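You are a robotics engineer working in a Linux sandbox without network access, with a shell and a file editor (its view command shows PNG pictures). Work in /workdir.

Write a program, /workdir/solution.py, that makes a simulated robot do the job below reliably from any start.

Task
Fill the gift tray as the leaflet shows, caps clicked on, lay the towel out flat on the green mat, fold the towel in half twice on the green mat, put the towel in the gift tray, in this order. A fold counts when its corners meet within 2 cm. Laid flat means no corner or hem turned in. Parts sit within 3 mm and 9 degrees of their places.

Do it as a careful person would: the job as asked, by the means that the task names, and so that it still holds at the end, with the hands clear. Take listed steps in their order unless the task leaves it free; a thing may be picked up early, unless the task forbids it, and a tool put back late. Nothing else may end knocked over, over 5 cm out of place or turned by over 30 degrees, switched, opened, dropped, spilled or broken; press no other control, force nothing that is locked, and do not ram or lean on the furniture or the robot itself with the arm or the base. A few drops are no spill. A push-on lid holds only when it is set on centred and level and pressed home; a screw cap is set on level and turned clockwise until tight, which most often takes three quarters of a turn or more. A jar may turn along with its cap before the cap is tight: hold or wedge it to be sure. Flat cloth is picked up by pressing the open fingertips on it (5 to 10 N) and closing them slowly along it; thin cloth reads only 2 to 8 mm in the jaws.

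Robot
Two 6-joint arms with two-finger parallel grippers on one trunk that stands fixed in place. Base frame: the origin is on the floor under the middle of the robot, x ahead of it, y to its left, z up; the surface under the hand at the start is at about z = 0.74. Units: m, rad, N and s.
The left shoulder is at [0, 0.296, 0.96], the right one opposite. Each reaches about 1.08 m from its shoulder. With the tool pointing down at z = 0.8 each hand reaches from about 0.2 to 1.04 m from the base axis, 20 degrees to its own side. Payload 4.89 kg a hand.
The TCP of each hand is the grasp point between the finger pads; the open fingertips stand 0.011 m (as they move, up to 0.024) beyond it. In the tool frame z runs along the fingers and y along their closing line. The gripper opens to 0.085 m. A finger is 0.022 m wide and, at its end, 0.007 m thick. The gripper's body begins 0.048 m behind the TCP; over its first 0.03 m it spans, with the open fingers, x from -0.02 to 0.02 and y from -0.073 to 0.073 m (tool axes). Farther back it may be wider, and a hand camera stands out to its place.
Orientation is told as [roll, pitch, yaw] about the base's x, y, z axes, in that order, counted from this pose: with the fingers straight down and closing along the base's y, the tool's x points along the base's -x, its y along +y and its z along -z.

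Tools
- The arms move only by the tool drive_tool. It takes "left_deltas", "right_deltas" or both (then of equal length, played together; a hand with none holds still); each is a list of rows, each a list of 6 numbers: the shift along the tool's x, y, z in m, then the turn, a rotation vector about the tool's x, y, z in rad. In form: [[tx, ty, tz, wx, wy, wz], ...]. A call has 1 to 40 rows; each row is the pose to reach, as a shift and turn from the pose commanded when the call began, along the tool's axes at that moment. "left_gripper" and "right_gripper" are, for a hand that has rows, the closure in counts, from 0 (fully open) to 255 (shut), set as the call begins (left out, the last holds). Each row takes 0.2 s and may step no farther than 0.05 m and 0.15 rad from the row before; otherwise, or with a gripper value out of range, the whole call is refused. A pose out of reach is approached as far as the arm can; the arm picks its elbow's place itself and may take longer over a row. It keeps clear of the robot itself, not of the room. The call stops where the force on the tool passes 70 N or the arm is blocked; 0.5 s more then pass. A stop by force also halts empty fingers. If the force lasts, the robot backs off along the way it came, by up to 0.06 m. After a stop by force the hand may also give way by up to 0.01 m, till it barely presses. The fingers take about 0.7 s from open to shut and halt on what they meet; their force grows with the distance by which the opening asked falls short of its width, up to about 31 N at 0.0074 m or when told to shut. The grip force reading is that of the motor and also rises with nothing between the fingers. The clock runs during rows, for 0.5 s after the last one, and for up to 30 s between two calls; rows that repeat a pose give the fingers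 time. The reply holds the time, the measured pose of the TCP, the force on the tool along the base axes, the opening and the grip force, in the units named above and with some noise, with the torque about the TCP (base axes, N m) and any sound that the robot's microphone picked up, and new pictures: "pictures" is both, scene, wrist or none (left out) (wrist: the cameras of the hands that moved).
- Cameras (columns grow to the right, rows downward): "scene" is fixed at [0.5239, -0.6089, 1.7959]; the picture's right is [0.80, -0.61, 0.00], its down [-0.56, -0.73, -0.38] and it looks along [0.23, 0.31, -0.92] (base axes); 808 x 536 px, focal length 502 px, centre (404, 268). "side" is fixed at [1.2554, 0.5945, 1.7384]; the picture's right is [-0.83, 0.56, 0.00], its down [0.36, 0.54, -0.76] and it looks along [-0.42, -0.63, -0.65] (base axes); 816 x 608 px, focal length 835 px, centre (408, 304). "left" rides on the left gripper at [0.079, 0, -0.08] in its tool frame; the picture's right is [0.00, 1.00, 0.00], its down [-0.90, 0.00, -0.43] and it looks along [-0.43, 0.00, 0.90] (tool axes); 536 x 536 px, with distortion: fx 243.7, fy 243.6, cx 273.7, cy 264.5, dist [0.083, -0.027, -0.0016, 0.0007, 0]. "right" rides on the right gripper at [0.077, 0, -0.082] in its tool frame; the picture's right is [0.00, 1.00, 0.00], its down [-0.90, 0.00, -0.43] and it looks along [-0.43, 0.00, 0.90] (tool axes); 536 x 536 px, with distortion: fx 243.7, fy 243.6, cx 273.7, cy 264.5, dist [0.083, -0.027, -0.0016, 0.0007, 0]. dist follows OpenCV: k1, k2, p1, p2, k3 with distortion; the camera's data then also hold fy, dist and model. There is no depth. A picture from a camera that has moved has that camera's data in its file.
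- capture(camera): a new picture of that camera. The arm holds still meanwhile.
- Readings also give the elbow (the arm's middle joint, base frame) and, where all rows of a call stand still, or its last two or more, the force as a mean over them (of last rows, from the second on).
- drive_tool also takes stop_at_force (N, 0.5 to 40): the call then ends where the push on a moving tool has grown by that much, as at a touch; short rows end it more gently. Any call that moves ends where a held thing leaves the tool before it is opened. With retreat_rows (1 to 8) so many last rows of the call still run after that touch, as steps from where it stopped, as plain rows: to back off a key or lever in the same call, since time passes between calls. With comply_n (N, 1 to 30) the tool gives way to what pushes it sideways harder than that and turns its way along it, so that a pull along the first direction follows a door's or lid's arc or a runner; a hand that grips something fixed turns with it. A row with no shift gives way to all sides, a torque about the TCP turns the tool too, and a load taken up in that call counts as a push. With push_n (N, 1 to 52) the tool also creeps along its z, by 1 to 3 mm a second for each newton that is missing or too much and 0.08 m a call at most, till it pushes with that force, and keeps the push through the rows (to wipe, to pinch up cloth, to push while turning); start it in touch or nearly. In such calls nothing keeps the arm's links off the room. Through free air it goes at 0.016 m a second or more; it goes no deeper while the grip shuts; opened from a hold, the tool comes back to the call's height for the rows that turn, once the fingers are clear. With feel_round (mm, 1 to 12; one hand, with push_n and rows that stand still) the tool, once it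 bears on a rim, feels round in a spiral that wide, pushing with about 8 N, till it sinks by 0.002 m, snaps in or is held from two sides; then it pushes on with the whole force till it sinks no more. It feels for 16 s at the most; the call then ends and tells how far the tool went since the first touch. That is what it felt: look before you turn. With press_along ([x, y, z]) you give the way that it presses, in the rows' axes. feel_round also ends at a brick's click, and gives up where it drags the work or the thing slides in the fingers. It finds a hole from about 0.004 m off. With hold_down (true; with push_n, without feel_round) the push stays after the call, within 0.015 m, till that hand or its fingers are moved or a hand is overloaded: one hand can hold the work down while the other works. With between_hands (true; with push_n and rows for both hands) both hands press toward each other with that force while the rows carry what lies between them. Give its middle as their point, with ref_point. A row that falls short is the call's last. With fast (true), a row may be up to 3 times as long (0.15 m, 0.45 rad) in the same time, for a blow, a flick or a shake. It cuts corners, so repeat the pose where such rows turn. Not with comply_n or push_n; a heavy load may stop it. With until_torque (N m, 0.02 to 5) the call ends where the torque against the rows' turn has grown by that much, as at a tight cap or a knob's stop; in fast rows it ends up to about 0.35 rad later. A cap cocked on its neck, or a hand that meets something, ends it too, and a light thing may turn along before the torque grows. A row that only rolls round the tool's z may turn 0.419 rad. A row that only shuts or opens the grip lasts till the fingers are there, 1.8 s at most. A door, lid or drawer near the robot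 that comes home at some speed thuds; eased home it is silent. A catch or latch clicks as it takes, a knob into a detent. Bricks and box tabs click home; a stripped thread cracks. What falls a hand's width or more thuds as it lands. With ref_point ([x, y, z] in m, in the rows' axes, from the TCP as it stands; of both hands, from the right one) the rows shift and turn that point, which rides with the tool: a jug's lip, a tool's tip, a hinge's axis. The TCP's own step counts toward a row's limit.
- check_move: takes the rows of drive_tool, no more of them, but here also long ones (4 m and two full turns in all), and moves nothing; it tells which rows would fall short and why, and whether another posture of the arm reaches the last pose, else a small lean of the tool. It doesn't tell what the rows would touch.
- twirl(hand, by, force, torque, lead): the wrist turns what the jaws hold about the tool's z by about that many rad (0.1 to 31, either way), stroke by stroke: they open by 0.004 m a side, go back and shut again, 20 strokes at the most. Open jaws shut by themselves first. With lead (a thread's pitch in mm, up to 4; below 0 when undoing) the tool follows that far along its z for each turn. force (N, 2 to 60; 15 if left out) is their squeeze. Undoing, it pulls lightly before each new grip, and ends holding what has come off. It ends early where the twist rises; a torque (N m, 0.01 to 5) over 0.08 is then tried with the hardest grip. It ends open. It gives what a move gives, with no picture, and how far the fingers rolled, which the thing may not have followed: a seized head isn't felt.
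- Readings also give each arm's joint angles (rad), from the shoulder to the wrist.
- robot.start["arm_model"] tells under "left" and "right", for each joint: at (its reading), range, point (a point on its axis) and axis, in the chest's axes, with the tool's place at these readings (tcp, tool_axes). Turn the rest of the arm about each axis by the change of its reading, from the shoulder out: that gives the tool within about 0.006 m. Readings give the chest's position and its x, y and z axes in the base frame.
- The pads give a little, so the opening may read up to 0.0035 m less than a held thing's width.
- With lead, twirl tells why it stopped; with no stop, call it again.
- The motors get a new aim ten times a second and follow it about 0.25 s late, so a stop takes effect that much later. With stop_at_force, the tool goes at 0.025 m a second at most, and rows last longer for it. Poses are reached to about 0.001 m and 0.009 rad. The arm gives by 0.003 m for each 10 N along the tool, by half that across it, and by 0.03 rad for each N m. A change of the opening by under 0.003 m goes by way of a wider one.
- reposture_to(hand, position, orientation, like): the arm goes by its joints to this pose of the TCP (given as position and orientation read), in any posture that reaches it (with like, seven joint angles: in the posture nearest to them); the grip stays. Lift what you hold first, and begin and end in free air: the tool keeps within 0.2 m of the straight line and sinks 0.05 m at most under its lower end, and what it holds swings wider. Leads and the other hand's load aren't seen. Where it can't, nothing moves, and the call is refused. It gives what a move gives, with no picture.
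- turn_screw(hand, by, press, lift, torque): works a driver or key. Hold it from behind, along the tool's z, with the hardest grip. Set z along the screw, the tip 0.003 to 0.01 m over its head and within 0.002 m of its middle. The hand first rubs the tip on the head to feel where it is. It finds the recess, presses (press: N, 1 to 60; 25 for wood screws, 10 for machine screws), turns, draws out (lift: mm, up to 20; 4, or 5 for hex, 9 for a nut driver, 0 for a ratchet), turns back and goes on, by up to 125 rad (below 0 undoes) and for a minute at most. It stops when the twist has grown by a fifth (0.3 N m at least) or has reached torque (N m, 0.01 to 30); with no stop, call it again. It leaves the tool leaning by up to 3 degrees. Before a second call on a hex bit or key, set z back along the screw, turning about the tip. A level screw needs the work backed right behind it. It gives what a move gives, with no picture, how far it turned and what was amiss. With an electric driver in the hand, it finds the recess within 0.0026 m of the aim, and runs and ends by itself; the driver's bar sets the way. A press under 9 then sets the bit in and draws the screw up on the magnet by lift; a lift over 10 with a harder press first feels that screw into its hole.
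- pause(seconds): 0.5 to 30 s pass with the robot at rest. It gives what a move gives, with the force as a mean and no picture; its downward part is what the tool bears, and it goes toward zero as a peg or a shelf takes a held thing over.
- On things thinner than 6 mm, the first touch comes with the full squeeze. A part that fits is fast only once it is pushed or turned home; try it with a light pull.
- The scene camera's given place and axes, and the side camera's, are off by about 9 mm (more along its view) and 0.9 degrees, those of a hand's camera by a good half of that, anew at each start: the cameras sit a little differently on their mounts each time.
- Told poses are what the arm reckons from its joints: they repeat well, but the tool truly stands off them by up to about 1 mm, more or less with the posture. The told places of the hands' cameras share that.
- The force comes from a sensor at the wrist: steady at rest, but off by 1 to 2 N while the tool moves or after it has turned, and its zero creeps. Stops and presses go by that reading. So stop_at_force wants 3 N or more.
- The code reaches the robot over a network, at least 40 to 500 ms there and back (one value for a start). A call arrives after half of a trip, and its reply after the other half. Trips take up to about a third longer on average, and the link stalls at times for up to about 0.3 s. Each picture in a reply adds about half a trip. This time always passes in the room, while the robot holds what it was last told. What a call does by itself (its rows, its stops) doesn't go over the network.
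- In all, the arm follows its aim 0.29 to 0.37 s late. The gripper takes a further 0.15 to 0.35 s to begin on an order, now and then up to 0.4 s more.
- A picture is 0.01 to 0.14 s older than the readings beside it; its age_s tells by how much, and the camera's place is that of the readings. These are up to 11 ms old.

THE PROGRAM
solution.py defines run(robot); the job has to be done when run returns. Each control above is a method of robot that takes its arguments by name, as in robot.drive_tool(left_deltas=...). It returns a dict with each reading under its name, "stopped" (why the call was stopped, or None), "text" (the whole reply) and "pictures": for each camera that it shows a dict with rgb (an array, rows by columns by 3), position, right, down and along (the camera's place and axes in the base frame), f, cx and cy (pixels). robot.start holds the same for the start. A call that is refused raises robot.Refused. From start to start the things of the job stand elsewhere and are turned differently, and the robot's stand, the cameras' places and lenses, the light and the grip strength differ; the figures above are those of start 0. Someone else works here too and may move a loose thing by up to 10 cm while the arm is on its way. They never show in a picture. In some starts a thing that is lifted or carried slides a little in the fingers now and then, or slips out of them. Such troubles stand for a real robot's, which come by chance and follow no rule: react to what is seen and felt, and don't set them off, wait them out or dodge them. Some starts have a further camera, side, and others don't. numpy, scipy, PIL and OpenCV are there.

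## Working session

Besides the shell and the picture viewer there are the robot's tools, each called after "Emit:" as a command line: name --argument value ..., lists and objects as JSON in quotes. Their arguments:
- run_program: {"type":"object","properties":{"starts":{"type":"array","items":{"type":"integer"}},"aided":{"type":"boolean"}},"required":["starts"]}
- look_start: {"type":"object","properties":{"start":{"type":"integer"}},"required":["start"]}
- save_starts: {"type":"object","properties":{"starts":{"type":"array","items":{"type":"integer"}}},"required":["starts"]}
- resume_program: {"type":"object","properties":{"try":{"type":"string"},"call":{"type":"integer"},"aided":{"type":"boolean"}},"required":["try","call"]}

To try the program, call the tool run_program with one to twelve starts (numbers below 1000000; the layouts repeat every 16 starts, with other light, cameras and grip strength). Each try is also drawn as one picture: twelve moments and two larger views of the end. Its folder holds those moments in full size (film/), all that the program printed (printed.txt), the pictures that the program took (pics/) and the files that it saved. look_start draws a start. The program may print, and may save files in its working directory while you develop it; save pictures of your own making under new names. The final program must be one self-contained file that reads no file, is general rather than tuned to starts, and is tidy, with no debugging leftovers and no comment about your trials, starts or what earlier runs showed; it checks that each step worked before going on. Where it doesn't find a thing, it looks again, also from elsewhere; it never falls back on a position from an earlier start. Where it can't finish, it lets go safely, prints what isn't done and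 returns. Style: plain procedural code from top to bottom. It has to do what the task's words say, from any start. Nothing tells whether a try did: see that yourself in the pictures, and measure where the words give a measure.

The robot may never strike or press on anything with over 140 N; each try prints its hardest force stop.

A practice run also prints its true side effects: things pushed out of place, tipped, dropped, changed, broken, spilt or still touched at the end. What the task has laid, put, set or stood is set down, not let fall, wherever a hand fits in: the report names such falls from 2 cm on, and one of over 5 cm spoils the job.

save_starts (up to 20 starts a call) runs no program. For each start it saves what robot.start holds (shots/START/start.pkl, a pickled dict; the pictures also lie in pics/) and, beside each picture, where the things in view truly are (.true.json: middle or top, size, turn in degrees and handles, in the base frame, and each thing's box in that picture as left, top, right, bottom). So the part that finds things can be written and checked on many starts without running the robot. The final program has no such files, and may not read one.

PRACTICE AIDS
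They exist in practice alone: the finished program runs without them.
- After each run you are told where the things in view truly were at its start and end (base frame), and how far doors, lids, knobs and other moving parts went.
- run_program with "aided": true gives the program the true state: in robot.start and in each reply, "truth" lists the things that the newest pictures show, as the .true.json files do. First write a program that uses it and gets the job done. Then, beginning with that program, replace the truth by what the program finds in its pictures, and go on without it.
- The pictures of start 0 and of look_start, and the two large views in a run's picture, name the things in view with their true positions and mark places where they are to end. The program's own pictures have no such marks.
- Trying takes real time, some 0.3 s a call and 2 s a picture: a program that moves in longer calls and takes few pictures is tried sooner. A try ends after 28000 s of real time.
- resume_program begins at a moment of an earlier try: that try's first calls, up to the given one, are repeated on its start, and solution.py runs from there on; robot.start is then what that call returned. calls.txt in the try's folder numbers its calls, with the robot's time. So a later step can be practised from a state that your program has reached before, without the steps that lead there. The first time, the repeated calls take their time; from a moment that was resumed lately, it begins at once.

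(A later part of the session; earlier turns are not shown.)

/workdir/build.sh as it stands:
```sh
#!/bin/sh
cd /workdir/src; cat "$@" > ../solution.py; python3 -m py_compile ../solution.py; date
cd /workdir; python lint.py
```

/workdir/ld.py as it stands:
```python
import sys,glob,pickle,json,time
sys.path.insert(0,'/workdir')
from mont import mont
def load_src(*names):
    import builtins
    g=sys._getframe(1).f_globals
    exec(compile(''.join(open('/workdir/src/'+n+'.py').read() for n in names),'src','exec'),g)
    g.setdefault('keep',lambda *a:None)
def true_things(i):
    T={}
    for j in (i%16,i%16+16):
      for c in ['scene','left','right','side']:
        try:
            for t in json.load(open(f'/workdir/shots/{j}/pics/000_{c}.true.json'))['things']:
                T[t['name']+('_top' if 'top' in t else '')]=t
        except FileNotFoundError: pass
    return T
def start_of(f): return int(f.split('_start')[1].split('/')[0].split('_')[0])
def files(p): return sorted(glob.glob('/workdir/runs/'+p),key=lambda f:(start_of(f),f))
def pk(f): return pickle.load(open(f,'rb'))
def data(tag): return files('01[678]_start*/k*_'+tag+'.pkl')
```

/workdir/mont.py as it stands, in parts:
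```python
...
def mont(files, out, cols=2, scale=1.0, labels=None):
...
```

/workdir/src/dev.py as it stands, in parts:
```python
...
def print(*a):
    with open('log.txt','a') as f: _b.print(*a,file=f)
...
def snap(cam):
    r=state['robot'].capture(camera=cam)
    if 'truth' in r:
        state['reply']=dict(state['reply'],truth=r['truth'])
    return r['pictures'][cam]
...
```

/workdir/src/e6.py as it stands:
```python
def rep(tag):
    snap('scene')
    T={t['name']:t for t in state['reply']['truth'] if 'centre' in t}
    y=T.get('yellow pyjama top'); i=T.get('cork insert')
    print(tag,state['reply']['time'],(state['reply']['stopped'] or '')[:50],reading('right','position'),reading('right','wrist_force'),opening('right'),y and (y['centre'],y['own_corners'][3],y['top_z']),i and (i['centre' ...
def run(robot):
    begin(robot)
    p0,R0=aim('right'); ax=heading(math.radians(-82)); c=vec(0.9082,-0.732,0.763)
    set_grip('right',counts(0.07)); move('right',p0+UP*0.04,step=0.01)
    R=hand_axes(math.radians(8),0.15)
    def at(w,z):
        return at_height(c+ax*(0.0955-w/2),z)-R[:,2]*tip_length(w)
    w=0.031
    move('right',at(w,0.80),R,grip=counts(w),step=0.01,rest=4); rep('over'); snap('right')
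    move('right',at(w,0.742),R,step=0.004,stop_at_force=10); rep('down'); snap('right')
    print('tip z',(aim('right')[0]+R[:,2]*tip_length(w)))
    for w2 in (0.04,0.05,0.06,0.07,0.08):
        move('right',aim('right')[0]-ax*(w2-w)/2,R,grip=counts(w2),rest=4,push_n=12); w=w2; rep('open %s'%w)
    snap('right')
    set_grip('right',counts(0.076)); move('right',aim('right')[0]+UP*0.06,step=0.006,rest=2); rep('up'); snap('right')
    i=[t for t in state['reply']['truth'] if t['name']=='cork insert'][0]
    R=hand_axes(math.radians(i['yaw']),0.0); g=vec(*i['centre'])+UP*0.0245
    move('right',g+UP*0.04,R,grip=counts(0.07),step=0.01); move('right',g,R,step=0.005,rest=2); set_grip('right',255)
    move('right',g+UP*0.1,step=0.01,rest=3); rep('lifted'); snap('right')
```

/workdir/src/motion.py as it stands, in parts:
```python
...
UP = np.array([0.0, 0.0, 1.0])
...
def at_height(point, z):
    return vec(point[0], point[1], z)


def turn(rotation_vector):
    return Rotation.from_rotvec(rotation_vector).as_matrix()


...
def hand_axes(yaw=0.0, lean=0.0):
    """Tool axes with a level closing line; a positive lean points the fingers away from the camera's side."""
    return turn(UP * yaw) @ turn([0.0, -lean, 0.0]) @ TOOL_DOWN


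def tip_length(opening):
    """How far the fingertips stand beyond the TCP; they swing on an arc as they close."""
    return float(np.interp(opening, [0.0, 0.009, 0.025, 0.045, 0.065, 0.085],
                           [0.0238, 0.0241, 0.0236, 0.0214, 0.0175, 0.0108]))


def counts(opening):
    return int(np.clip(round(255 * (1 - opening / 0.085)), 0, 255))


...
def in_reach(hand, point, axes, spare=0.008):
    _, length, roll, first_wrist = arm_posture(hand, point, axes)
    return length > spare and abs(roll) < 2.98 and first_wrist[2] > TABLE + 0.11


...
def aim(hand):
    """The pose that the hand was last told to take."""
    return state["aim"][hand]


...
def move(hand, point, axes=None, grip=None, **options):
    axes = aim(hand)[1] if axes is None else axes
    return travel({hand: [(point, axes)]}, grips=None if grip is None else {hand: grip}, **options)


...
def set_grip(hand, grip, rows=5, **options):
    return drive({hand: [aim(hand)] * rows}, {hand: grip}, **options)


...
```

View /workdir/v/a.png

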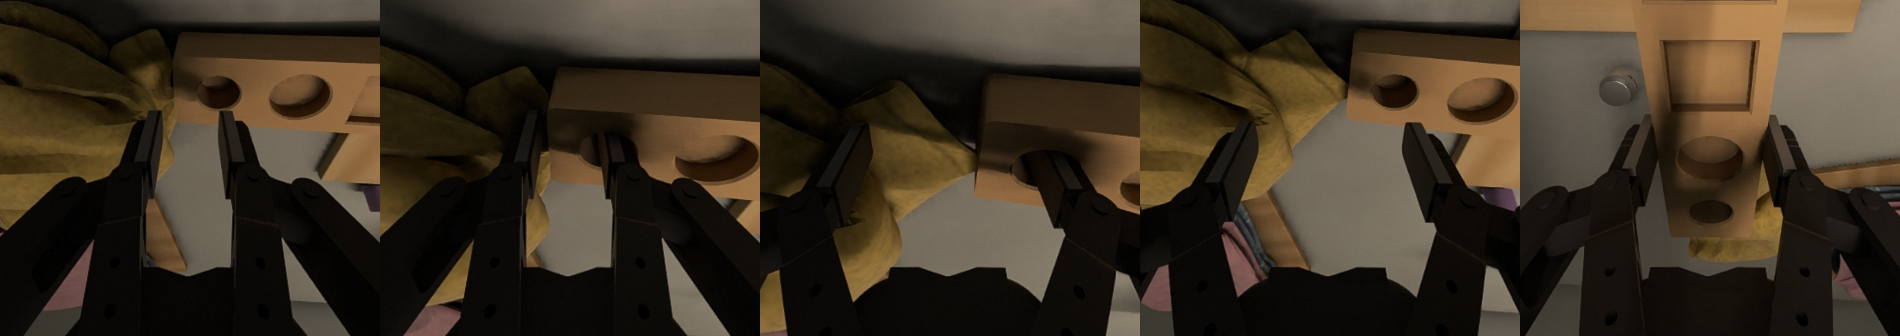

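```bash
cd /workdir && python - <<'E'
s=open('src/e6.py').read()
a=s.index("    R=hand_axes(math.radians(8)"); b=s.index("    snap('right')\n    set_grip('right',counts(0.076))")
s=s[:a]+'''    R=turn(np.cross(UP,ax)*0.25)@hand_axes(math.radians(8),0.35)
    def at(w,z):
        return at_height(c+ax*(0.101+w/2),z)-R[:,2]*tip_length(w)
    w=0.004
    print(in_reach('right',at(w,0.742),R),in_reach('right',at(w,0.79),R),R[:,2],R[:,1])
    move('right',at(w,0.80),R,grip=counts(w),step=0.01,rest=4); rep('over'); snap('right')
    move('right',at(w,0.738),R,step=0.004,stop_at_force=12); rep('down'); snap('right')
    print('tip z',(aim('right')[0]+R[:,2]*tip_length(w)))
    y=R[:,1]*np.sign(R[:,1]@ax)
    for w2 in (0.016,0.028,0.04,0.052,0.064):
        move('right',aim('right')[0]-y*(w2-w)/2+R[:,2]*(tip_length(w)-tip_length(w2)),R,grip=counts(w2),rest=4,push_n=20,press_along=list(-R[2])); w=w2; rep('open %s'%w)
'''+s[b:].replace("set_grip('right',counts(0.076)); ","")
open('src/e6.py','w').write(s)
E
./build.sh motion.py camera.py shapes.py dev.py e6.py
```

```text
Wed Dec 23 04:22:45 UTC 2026
```

Emit:
resume_program --try "020_start11" --call 27 --aided true

```text
start 11: the program ran to its end; ended at 122 s after 28 calls; force stops 0; side effects: gift insert is still touched; picture: runs/024_start11/film.png
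truly, at the start (base frame, m): cork insert middle [0.909, -0.732, 0.763], turned -82.0 degrees; mist bottle middle [0.769, -0.582, 0.791], turned -145.0 degrees; balm tin middle [0.812, -0.735, 0.756], turned 88.0 degrees; gift case middle [0.916, -0.545, 0.76], turned -49.0 degrees; gift card middle [0.712, -0.65, 0.777], turned -175.0 degrees; mist cap middle [1.043, -0.599, 0.756], turned -27.0 degrees; balm lid middle [0.7, -0.59, 0.757], turned -97.0 degrees; towel middle [0.808, -0.038, 0.761], its own corners [[0.73, -0.099, 0.773], [0.678, -0.036, 0.743], [0.732, -0.021, 0.754], [0.894, -0.12, 0.743]], 29% lying open; green mat top [0.825, -0.04, 0.74], turned 90.0 degrees; gift tray top [0.803, -0.395, 0.746], turned -90.0 degrees
truly, at the end (base frame, m): cork insert middle [0.9, -0.676, 0.867], turned -83.0 degrees; mist bottle middle [0.769, -0.582, 0.791], turned -145.0 degrees; balm tin middle [0.812, -0.735, 0.756], turned 88.0 degrees; gift case middle [0.916, -0.545, 0.76], turned -49.0 degrees; gift card middle [0.712, -0.65, 0.777], turned -175.0 degrees; mist cap middle [1.043, -0.599, 0.756], turned -27.0 degrees; balm lid middle [0.7, -0.59, 0.757], turned -97.0 degrees; towel middle [0.808, -0.038, 0.761], its own corners [[0.73, -0.099, 0.773], [0.678, -0.036, 0.743], [0.732, -0.021, 0.754], [0.894, -0.12, 0.743]], 29% lying open; green mat top [0.825, -0.04, 0.74], turned 90.0 degrees; gift tray top [0.803, -0.395, 0.746], turned -90.0 degrees; gift board middle [0.856, -0.603, 0.75], turned -175.0 degrees; yellow pyjama top middle [0.965, -0.884, 0.778], its own corners (two of the hem, then the upper outer ends) [[0.914, -0.851, 0.742], [0.922, -0.959, 0.741], [0.973, -1.004, 0.741], [0.921, -0.759, 0.809]], the middle of its top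 edge [1.071, -0.933, 0.756], 23% lying open; gift tray middle [0.835, -0.395, 0.752], turned -90.0 degrees; folded pyjama top middle [1.194, -0.916, 0.783], turned 109.0 degrees; folded pyjama top middle [1.186, -0.923, 0.762], turned 107.0 degrees; laundry board middle [1.191, -0.921, 0.745], turned -72.0 degrees
```

```bash
cd /workdir && cut -c1-330 runs/024_start11/log.txt; python - <<'E'
from vis import *
fs=sorted(glob.glob('runs/024_start11/pics/*right.png'))[-5:]
mont([cv2.imread(f)[200:536,80:460] for f in fs],'v/a.png',5,1.0)
E
```

```text
False False [ 0.30721629  0.27786493 -0.91016989] [-0.13484655  0.95948303  0.24740396]
over 93.7  [ 0.9148 -0.8406  0.8218] [ 1.4  2.6 -0.9] 0.0048 ([0.98, -0.915, 0.769], [0.938, -0.835, 0.741], 0.815) ([0.907, -0.732, 0.764], -82.0, 3)
down 97.0 stopped in row 13 (right hand): the force on the t [ 0.9154 -0.8409  0.7863] [-0.9 -0.1  0.4] 0.0 ([0.979, -0.914, 0.768], [0.939, -0.835, 0.741], 0.816) ([0.907, -0.732, 0.763], -82.0, 4)
tip z [ 0.92275271 -0.83424977  0.7645166 ]
open 0.016 98.8  [ 0.9147 -0.8365  0.7858] [ 1.  -3.9 18.5] 0.016 ([0.979, -0.914, 0.768], [0.939, -0.835, 0.741], 0.815) ([0.906, -0.722, 0.763], -82.0, 5)
open 0.028 100.6  [ 0.9142 -0.8316  0.7839] [ 1.3 -6.  19.9] 0.028 ([0.979, -0.914, 0.768], [0.939, -0.835, 0.741], 0.816) ([0.905, -0.712, 0.764], -82.0, 5)
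open 0.04 102.4  [ 0.9137 -0.8247  0.7811] [ 1.1 -5.3 19.4] 0.0408 ([0.978, -0.911, 0.768], [0.939, -0.827, 0.741], 0.815) ([0.903, -0.699, 0.765], -82.0, 6)
open 0.052 104.2  [ 0.9134 -0.8181  0.7774] [-0.3 -2.8 19. ] 0.0528 ([0.975, -0.907, 0.767], [0.937, -0.815, 0.741], 0.813) ([0.901, -0.687, 0.766], -82.0, 6)
open 0.064 106.0  [ 0.9132 -0.8118  0.7736] [ 0.4 -4.8 19.4] 0.066 ([0.974, -0.903, 0.766], [0.935, -0.804, 0.741], 0.812) ([0.9, -0.675, 0.767], -83.0, 7)
up 109.3  [ 0.9131 -0.809   0.8202] [ 0.2  0.  -0.3] 0.0648 ([0.973, -0.901, 0.766], [0.935, -0.802, 0.741], 0.812) ([0.9, -0.675, 0.767], -83.0, 7)
lifted 121.4  [ 0.9005 -0.6756  0.8923] [-1.  -3.1 -0.7] 0.0548 ([0.965, -0.884, 0.778], [0.921, -0.759, 0.809], 0.86) ([0.9, -0.676, 0.867], -83.0, 6)
```

View /workdir/v/a.png

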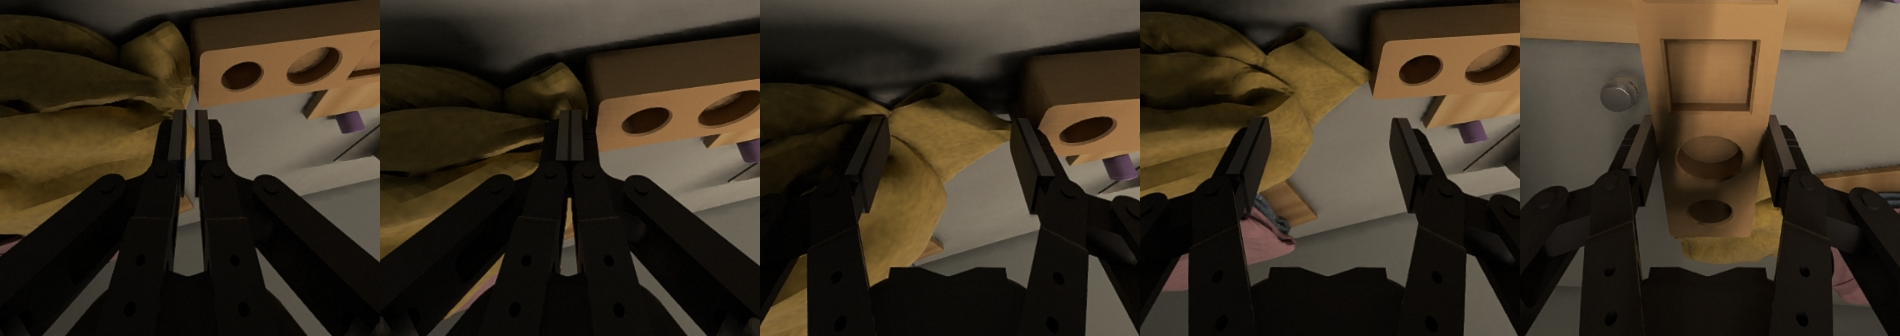

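```bash
cd /workdir && ls && wc -l src/*.py
```

```text
__pycache__
build.sh
ld.py
lg.sh
lint.py
mont.py
pics
runs
shots
sm.py
solution.py
spread.py
src
start0
t1.py
t10.py
t11.py
t12.py
t2.py
t3.py
t4.py
t5.py
t6.py
t7.py
t8.py
t9.py
tops.py
tune.py
v
vis.py
  240 src/camera.py
   50 src/dev.py
   44 src/e1.py
   16 src/e2.py
   15 src/e3.py
   32 src/e4.py
   18 src/e5.py
   27 src/e6.py
  170 src/fill.py
  180 src/find.py
  126 src/grasp.py
  201 src/motion.py
  188 src/shapes.py
  340 src/towel.py
 1647 total
```

```bash
cd /workdir && cat src/motion.py src/camera.py
```

```text
import functools
import math

import cv2
import numpy as np
from scipy import fft, ndimage, optimize, spatial
from scipy.spatial.transform import Rotation

# ---------------------------------------------------------------- geometry

TABLE = 0.74
UP = np.array([0.0, 0.0, 1.0])
TOOL_DOWN = np.diag([-1.0, 1.0, -1.0])
HANDS = ("left", "right")
CAMERA_PLACE = np.array([0.078, 0.0, -0.081])
MAT_SIZE = np.array([0.35, 0.47])

state = {}


class GiveUp(Exception):
    """A step could not be finished."""


def vec(*values):
    return np.array(values, float)


def unit(v):
    return np.asarray(v, float) / (np.linalg.norm(v) + 1e-12)


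def norm(v):
    return float(np.linalg.norm(v))


def wrap(angle, period=2 * math.pi):
    return (angle + period / 2) % period - period / 2


def heading(angle):
    return vec(math.cos(angle), math.sin(angle), 0.0)


def bearing(v):
    return math.atan2(v[1], v[0])


def at_height(point, z):
    return vec(point[0], point[1], z)


def turn(rotation_vector):
    return Rotation.from_rotvec(rotation_vector).as_matrix()


def turn_between(a, b):
    """Rotation vector, in base axes, that takes the axes a to the axes b."""
    return Rotation.from_matrix(b @ a.T).as_rotvec()


def hand_axes(yaw=0.0, lean=0.0):
    """Tool axes with a level closing line; a positive lean points the fingers away from the camera's side."""
    return turn(UP * yaw) @ turn([0.0, -lean, 0.0]) @ TOOL_DOWN


def tip_length(opening):
    """How far the fingertips stand beyond the TCP; they swing on an arc as they close."""
    return float(np.interp(opening, [0.0, 0.009, 0.025, 0.045, 0.065, 0.085],
                           [0.0238, 0.0241, 0.0236, 0.0214, 0.0175, 0.0108]))


def counts(opening):
    return int(np.clip(round(255 * (1 - opening / 0.085)), 0, 255))


# ---------------------------------------------------------------- what the arms can reach

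def arm_posture(hand, point, axes):
    """Heading of the arm, spare length of the arm, angle of the last joint and place of the first wrist joint."""
    side = 1.0 if hand == "left" else -1.0
    shoulder = vec(0.06, 0.42 * side, 0.96)
    wrist = point - 0.242 * axes[:, 2] - shoulder
    direction = bearing(wrist) + side * math.asin(min(1.0, 0.134 / norm(wrist[:2])))
    across = heading(direction + math.pi / 2)
    link = unit(np.cross(axes[:, 2], across))
    first_wrist = wrist - 0.1 * link
    first_wrist -= across * (first_wrist @ across)
    roll = math.atan2(link @ axes[:, 1], -link @ axes[:, 0])
    return direction, 0.817 - norm(first_wrist), roll, first_wrist + shoulder


def in_reach(hand, point, axes, spare=0.008):
    _, length, roll, first_wrist = arm_posture(hand, point, axes)
    return length > spare and abs(roll) < 2.98 and first_wrist[2] > TABLE + 0.11


def tilt_and_yaw(hand, point, axes):
    """Split tool axes into a tilt off the plumb line and a yaw that the last joint can take."""
    swing = np.cross(-UP, axes[:, 2])
    tilt = unit(swing) * math.atan2(norm(swing), -axes[2, 2])
    direction = arm_posture(hand, point, axes)[0]
    return tilt, direction + wrap(bearing(-(turn(-tilt) @ axes)[:, 0]) - direction)


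# ---------------------------------------------------------------- moving the arms

def note(reply):
    state["reply"] = reply
    return reply


def reading(hand, name):
    return np.array(state["reply"][hand + "_" + name], float)


def measured(hand):
    return reading(hand, "position"), Rotation.from_euler("xyz", reading(hand, "orientation")).as_matrix() @ TOOL_DOWN


def opening(hand):
    return float(reading(hand, "opening"))


def aim(hand):
    """The pose that the hand was last told to take."""
    return state["aim"][hand]


def drive(poses, grips=None, **options):
    """Play absolute poses, one per row, as calls of drive_tool; ends early when a call is stopped."""
    length = len(next(iter(poses.values())))
    for first in range(0, length, 40):
        arguments = dict(options)
        for hand, rows in poses.items():
            p0, r0 = aim(hand)
            arguments[hand + "_deltas"] = [
                [float(x) for x in np.r_[r0.T @ (p - p0), r0.T @ turn_between(r0, r)]] for p, r in rows[first:first + 40]]
            if grips and hand in grips:
                arguments[hand + "_gripper"] = grips[hand]
        reply = note(state["robot"].drive_tool(**arguments))
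        for hand, rows in poses.items():
            p, r = rows[first:first + 40][-1]
            seen_p, seen_r = measured(hand)
            yielded = reply["stopped"] or "push_n" in options or "comply_n" in options
            lost = norm(seen_p - p) > 0.006 or norm(turn_between(seen_r, r)) > 0.04
            state["aim"][hand] = (seen_p, seen_r) if yielded or lost else (p, r)
        if reply["stopped"]:
            break
    return reply


def straight_rows(paths, step=0.045, turn_step=0.13):
    """Rows in straight lines through the poses of each hand, all hands in step; the first pose is left out."""
    def coordinates(hand, point, axes):
        point = np.asarray(point, float)
        tilt, yaw = tilt_and_yaw(hand, point, axes)
        return np.r_[point, tilt, yaw]

    rows = {hand: [] for hand in paths}
    stops = np.array([[coordinates(hand, *pose) for pose in path] for hand, path in paths.items()]).swapaxes(0, 1)
    for here, legs in zip(stops, np.diff(stops, axis=0)):
        count = int(max(max(norm(leg[:3]) / step, norm(leg[3:]) / turn_step) for leg in legs)) + 1
        for hand, start, leg in zip(paths, here, legs):
            rows[hand] += [(c[:3], turn(c[3:6]) @ hand_axes(c[6])) for c in np.linspace(start, start + leg, count + 1)[1:]]
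    return rows


def travel(paths, step=0.045, turn_step=0.13, rest=0, grips=None, **options):
    """Take the hands through their waypoints and hold them for some rows at the last."""
    rows = straight_rows({hand: [aim(hand)] + list(path) for hand, path in paths.items()}, step, turn_step)
    return drive({hand: rows[hand] + rows[hand][-1:] * rest for hand in paths}, grips, **options)


def move(hand, point, axes=None, grip=None, **options):
    axes = aim(hand)[1] if axes is None else axes
    return travel({hand: [(point, axes)]}, grips=None if grip is None else {hand: grip}, **options)


def shift(hand, offset, **options):
    return move(hand, aim(hand)[0] + offset, **options)


def set_grip(hand, grip, rows=5, **options):
    return drive({hand: [aim(hand)] * rows}, {hand: grip}, **options)


def begin(robot):
    state.clear()
    state.update(robot=robot, reply=robot.start, mount={}, flip={})
    state["aim"] = {hand: measured(hand) for hand in HANDS}


def stretched_to(hand, point, axes, spare=0.025):
    """These axes, tilted away from the shoulder just as far as the arm needs to get to the point."""
    across = heading(arm_posture(hand, point, axes)[0] + math.pi / 2)
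    for tilt in np.arange(0.0, 1.2, 0.04):
        tilted = turn(-across * tilt) @ axes
        if arm_posture(hand, point, tilted)[1] > spare:
            break
    return tilted


# ---------------------------------------------------------------- cameras

def make_view(picture, hand=None):
    """A picture with its camera; a hand camera is corrected by the measured error of its mount."""
    axes = np.column_stack([picture["right"], picture["down"], picture["along"]]).astype(float)
    u, _, vt = np.linalg.svd(axes)
    view = {"rgb": np.asarray(picture["rgb"]), "hand": hand,
            "told": (np.array(picture["position"], float), u @ vt),
            "focal": vec(picture["f"], picture.get("fy", picture["f"])), "centre": vec(picture["cx"], picture["cy"]),
            "dist": np.array(picture.get("dist", np.zeros(5)), float)}
    if hand:
        view["tool"], view["opening"] = measured(hand), opening(hand)
    return mounted(view, state.get("mount", {}).get(hand, np.zeros(6)))


def mounted(view, error):
    place, axes = view["told"]
    return dict(view, place=place + axes @ error[:3], axes=axes @ turn(error[3:6]))


def project(view, points):
    local = (np.asarray(points, float) - view["place"]) @ view["axes"]
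    depth = np.maximum(local[..., 2], 1e-3)
    x, y = np.clip(local[..., 0] / depth, -1.6, 1.6), np.clip(local[..., 1] / depth, -1.6, 1.6)
    k1, k2, p1, p2, k3 = view["dist"]
    r2 = x * x + y * y
    capped = np.minimum(r2, 2.6)
    radial = 1 + capped * (k1 + capped * (k2 + capped * k3))
    bent = np.stack([x * radial + 2 * p1 * x * y + p2 * (r2 + 2 * x * x),
                     y * radial + p1 * (r2 + 2 * y * y) + 2 * p2 * x * y], axis=-1)
    return bent * view["focal"] + view["centre"]


def rays(view, pixels):
    matrix = np.array([[view["focal"][0], 0, view["centre"][0]], [0, view["focal"][1], view["centre"][1]], [0, 0, 1]])
    flat = cv2.undistortPointsIter(np.asarray(pixels, float).reshape(-1, 1, 2), matrix, view["dist"], None, None,
                                   (cv2.TERM_CRITERIA_COUNT, 20, 0)).reshape(-1, 2)
    directions = np.column_stack([flat, np.ones(len(flat))]) @ view["axes"].T
    return directions / np.linalg.norm(directions, axis=1, keepdims=True)


def on_plane(view, pixels, z):
    directions = rays(view, pixels)
    return view["place"] + directions * ((z - view["place"][2]) / directions[:, 2])[:, None]


def sample(image, pixels):
    """Bilinear lookup of a two-dimensional array of pixel places."""
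    pixels = pixels.astype(np.float32)
    return cv2.remap(image, pixels[..., 0], pixels[..., 1], cv2.INTER_LINEAR, borderMode=cv2.BORDER_CONSTANT)


def plan_grid(middle, half_x, half_y, z, cell):
    """Points of a level grid; rows run along x and columns along y."""
    x, y = np.meshgrid(np.arange(-half_x, half_x, cell), np.arange(-half_y, half_y, cell), indexing="ij")
    return np.stack([x + middle[0], y + middle[1], np.full_like(x, z)], axis=-1)


def look(camera):
    reply = state["robot"].capture(camera=camera)
    state["reply"]["truth"] = reply.get("truth")
    return make_view(reply["pictures"][camera], camera if camera in HANDS else None)


def look_from(hand, point, axes, **options):
    reply = move(hand, point, axes, rest=2, pictures="wrist", **options)
    return make_view(reply["pictures"][hand], hand)


def viewpoint(hand, target, distance, yaw, lean=0.0):
    """A tool pose whose camera has the target in the part of its picture that the fingers leave free."""
    axes = hand_axes(yaw, lean)
    for _ in range(3):
        sight = axes @ unit([-0.1, 0.0, 1.0])
        point = target - sight * distance - axes @ CAMERA_PLACE
        axes = stretched_to(hand, point, axes)
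    return point, axes


def gripper_boxes(width):
    """The gripper as boxes (lowest corner, highest corner) in tool axes, for a given opening."""
    inner, tip = width / 2, tip_length(width)
    knuckle = 0.06 + 0.013 * width / 0.085
    boxes = [((-0.02, -0.04, -0.08), (0.02, 0.04, -0.048)), ((-0.04, -0.04, -0.15), (0.04, 0.04, -0.072))]
    finger = [((-0.011, inner, tip - 0.038), (0.011, inner + 0.0075, tip)),
              ((-0.008, inner, tip - 0.038), (0.008, inner + 0.014, tip - 0.02)),
              ((-0.014, inner, tip - 0.054), (0.014, inner + 0.031, tip - 0.038)),
              ((-0.02, min(inner, 0.02), -0.08), (0.02, (inner + 0.031 + knuckle) / 2, tip - 0.05)),
              ((-0.014, 0.02, -0.1), (0.014, knuckle, -0.048))]
    for low, high in finger:
        boxes += [(low, high), ((low[0], -high[1], low[2]), (high[0], -low[1], high[2]))]
    return [(np.array(low), np.array(high)) for low, high in boxes]


def box_points(low, high, spacing):
    grids = [np.linspace(a, b, int((b - a) / spacing) + 2) for a, b in zip(low, high)]
    points = np.stack(np.meshgrid(*grids, indexing="ij"), axis=-1).reshape(-1, 3)
    return points[((points == low) | (points == high)).any(axis=1)]


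def free_pixels(view, margin=5):
    """Where the picture shows the room and not the camera's own gripper."""
    free = np.ones(view["rgb"].shape[:2], np.uint8)
    if view["hand"]:
        point, axes = view["tool"]
        for low, high in gripper_boxes(view["opening"]):
            points = box_points(low, high, 0.01) @ axes.T + point
            points = points[(points - view["place"]) @ view["axes"][:, 2] > 0.01]
            cv2.fillConvexPoly(free, cv2.convexHull(project(view, points).round().astype(np.int32)), 0)
    free[:2], free[-2:], free[:, :2], free[:, -2:] = 0, 0, 0, 0
    return cv2.erode(free, cv2.getStructuringElement(cv2.MORPH_ELLIPSE, (2 * margin + 1, 2 * margin + 1)))


def colour_ratios(rgb, blur=1.0):
    """Logarithms of red over green and of blue over green, which shade leaves as they are."""
    logs = np.log(cv2.GaussianBlur(rgb.astype(np.float32), (0, 0), blur) + 6)
    return logs[..., 0] - logs[..., 1], logs[..., 2] - logs[..., 1]


def largest_patch(mask):
    count, labels, stats, _ = cv2.connectedComponentsWithStats(mask.astype(np.uint8), connectivity=4)
    return labels == 1 + np.argmax(stats[1:, cv2.CC_STAT_AREA]) if count > 1 else np.zeros(mask.shape, bool)


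def find_edges(view, image, free, points, tangents, reach, signed=False):
    """Seek the clearest step in the image across each piece of a model edge.

    Returns the pixels found, the normals that were searched along and the strength of each step.
    With signed, only steps down toward the right of the tangent, as seen from above, count.
    """
    pixels = project(view, points)
    along = project(view, points + tangents * 0.001) - pixels
    along /= np.linalg.norm(along, axis=1, keepdims=True) + 1e-9
    normals = np.column_stack([-along[:, 1], along[:, 0]])
    offsets = np.arange(-reach - 1, reach + 1.01, 0.5)
    line = pixels[:, None] + normals[:, None] * offsets[None, :, None]
    profile = sum(sample(image, line + along[:, None] * side) for side in (-1.5, 0.0, 1.5)) / 3
    profile = profile.reshape(len(points), len(offsets), -1)
    step = profile[:, :-4] - profile[:, 4:]
    step = step[..., 0] if signed else np.linalg.norm(step, axis=2)
    offsets = offsets[2:-2]
    best = np.argmax(step * (1 - 0.3 * (offsets / reach) ** 2), axis=1)
    inner = np.clip(best, 1, len(offsets) - 2)
    before, peak, after = (step[np.arange(len(points)), inner + k] for k in (-1, 0, 1))
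    fine = 0.25 * (after - before) / np.maximum(2 * peak - before - after, 1e-6)
    usable = (best == inner) & (np.abs(fine) < 0.75) & sample(free, line).all(axis=1)
    found = pixels + normals * (offsets[inner] + np.clip(fine, -0.75, 0.75))[:, None]
    return found, normals, np.where(usable, peak, 0.0)


def outline(corners, spacing, trim=0.0):
    """Points and tangents along a closed polygon, leaving out a stretch at each corner."""
    points, tangents = [], []
    for a, b in zip(corners, np.roll(corners, -1, axis=0)):
        steps = np.linspace(trim, norm(b - a) - trim, max(2, int(norm(b - a) / spacing)))
        points += [a + unit(b - a) * s for s in steps]
        tangents += [unit(b - a)] * len(steps)
    return np.array(points), np.array(tangents)


def rectangle(middle, half_x, half_y, yaw=0.0):
    """Corners, counter-clockwise from above."""
    return np.array([middle + heading(yaw) * half_x * i + heading(yaw + math.pi / 2) * half_y * j
                     for i, j in ((1, 1), (-1, 1), (-1, -1), (1, -1))])


# ---------------------------------------------------------------- the mat, and the cameras' mounts measured on it

def park(hand):
    return move(hand, vec(0.42, 0.42 if hand == "left" else -0.6, 1.06), hand_axes())


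def on_mat(x, y, z=TABLE):
    middle, yaw = state["mat"]
    return at_height(middle + turn(UP * yaw) @ vec(x, y, 0), z)


def rough_mat(view):
    """Middle and yaw of the green mat in one picture, or None."""
    grid = plan_grid((0.8, 0.0), 0.45, 0.7, TABLE, 0.004)
    red, blue = colour_ratios(view["rgb"])
    green = ((red < -0.17) & (blue < -0.15)).astype(np.uint8) * free_pixels(view)
    patch = largest_patch(cv2.morphologyEx(sample(green, project(view, grid)), cv2.MORPH_OPEN, np.ones((3, 3))))
    if patch.sum() < 2000:
        return None
    middle, sides, angle = cv2.minAreaRect(grid[patch][:, :2].astype(np.float32))
    if np.abs(np.sort(sides) - MAT_SIZE).max() > 0.05:
        return None
    return vec(*middle, TABLE), wrap(math.radians(angle), math.pi / 2)


def fit_mount(views, middle, yaw):
    """Fit the error of a camera's mount, and the mat, to the mat's edges in that camera's pictures."""
    images = [cv2.GaussianBlur(v["rgb"].astype(np.float32), (0, 0), 0.8) @ np.float32([-0.5, 1, -0.5]) for v in views]
    frees = [free_pixels(v, 22) for v in views]
    square, sides = outline(rectangle(np.zeros(3), 1.0, 1.0), 0.025, 0.03)

    def border(x):
        axes = turn(UP * x[9])
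        return (square * vec(x[10], x[11], 0) / 2) @ axes.T + x[6:9], sides @ axes.T

    def errors(x):
        points = border(x)[0]
        misses = [np.sum((project(mounted(v, x), points[good]) - found) * normals, axis=1)
                  for v, (good, found, normals) in zip(views, edges)]
        return np.concatenate(misses + [(x - guess) / spread])

    guess = np.r_[np.zeros(6), middle, yaw, MAT_SIZE]
    spread = np.r_[[0.01] * 3, [0.02] * 3, 0.05, 0.05, 0.0005, 0.1, 0.002, 0.002]
    x = guess
    for reach in (36, 16, 7, 3, 3):
        edges = []
        for view, image, free in zip(views, images, frees):
            found, normals, strength = find_edges(mounted(view, x), image, free, *border(x), reach, signed=True)
            good = strength > 5
            edges.append((good, found[good], normals[good]))
        fit = optimize.least_squares(errors, x, x_scale=spread, loss="soft_l1", f_scale=reach / 10)
        x = fit.x
    return x, float(np.median(np.abs(fit.fun))), len(fit.fun)


def calibrate(hand):
    """Measure how the hand's camera sits on its mount, by looking at the mat from several sides."""
    middle, yaw = state["mat"]
    side = 1.0 if hand == "left" else -1.0
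    corner = middle + turn(UP * yaw) @ (vec(-MAT_SIZE[0], side * MAT_SIZE[1], 0) / 2)
    between = (middle + corner) / 2
    plan = [(between, 0.42, 0.0, 0.0), (between, 0.36, 1.3, -0.25), (corner, 0.2, 2.2, 0.0), (corner, 0.22, 0.9, 0.4),
            (corner, 0.2, 0.0, -0.35), (corner, 0.22, -0.9, 0.4), (corner, 0.2, -2.2, 0.0), (between, 0.36, -1.3, -0.25)]
    views = [look_from(hand, *viewpoint(hand, target, distance, angle - 0.3 * side, lean), grip=0)
             for target, distance, angle, lean in plan]
    x, miss, count = fit_mount(views, middle, yaw)
    print("calib", hand, x.round(4), miss, count)
    if miss > 0.8 or count < 200:
        return False
    state["mount"][hand] = x[:6]
    state["mat"] = at_height(x[6:9], TABLE), x[9]
    return True
```

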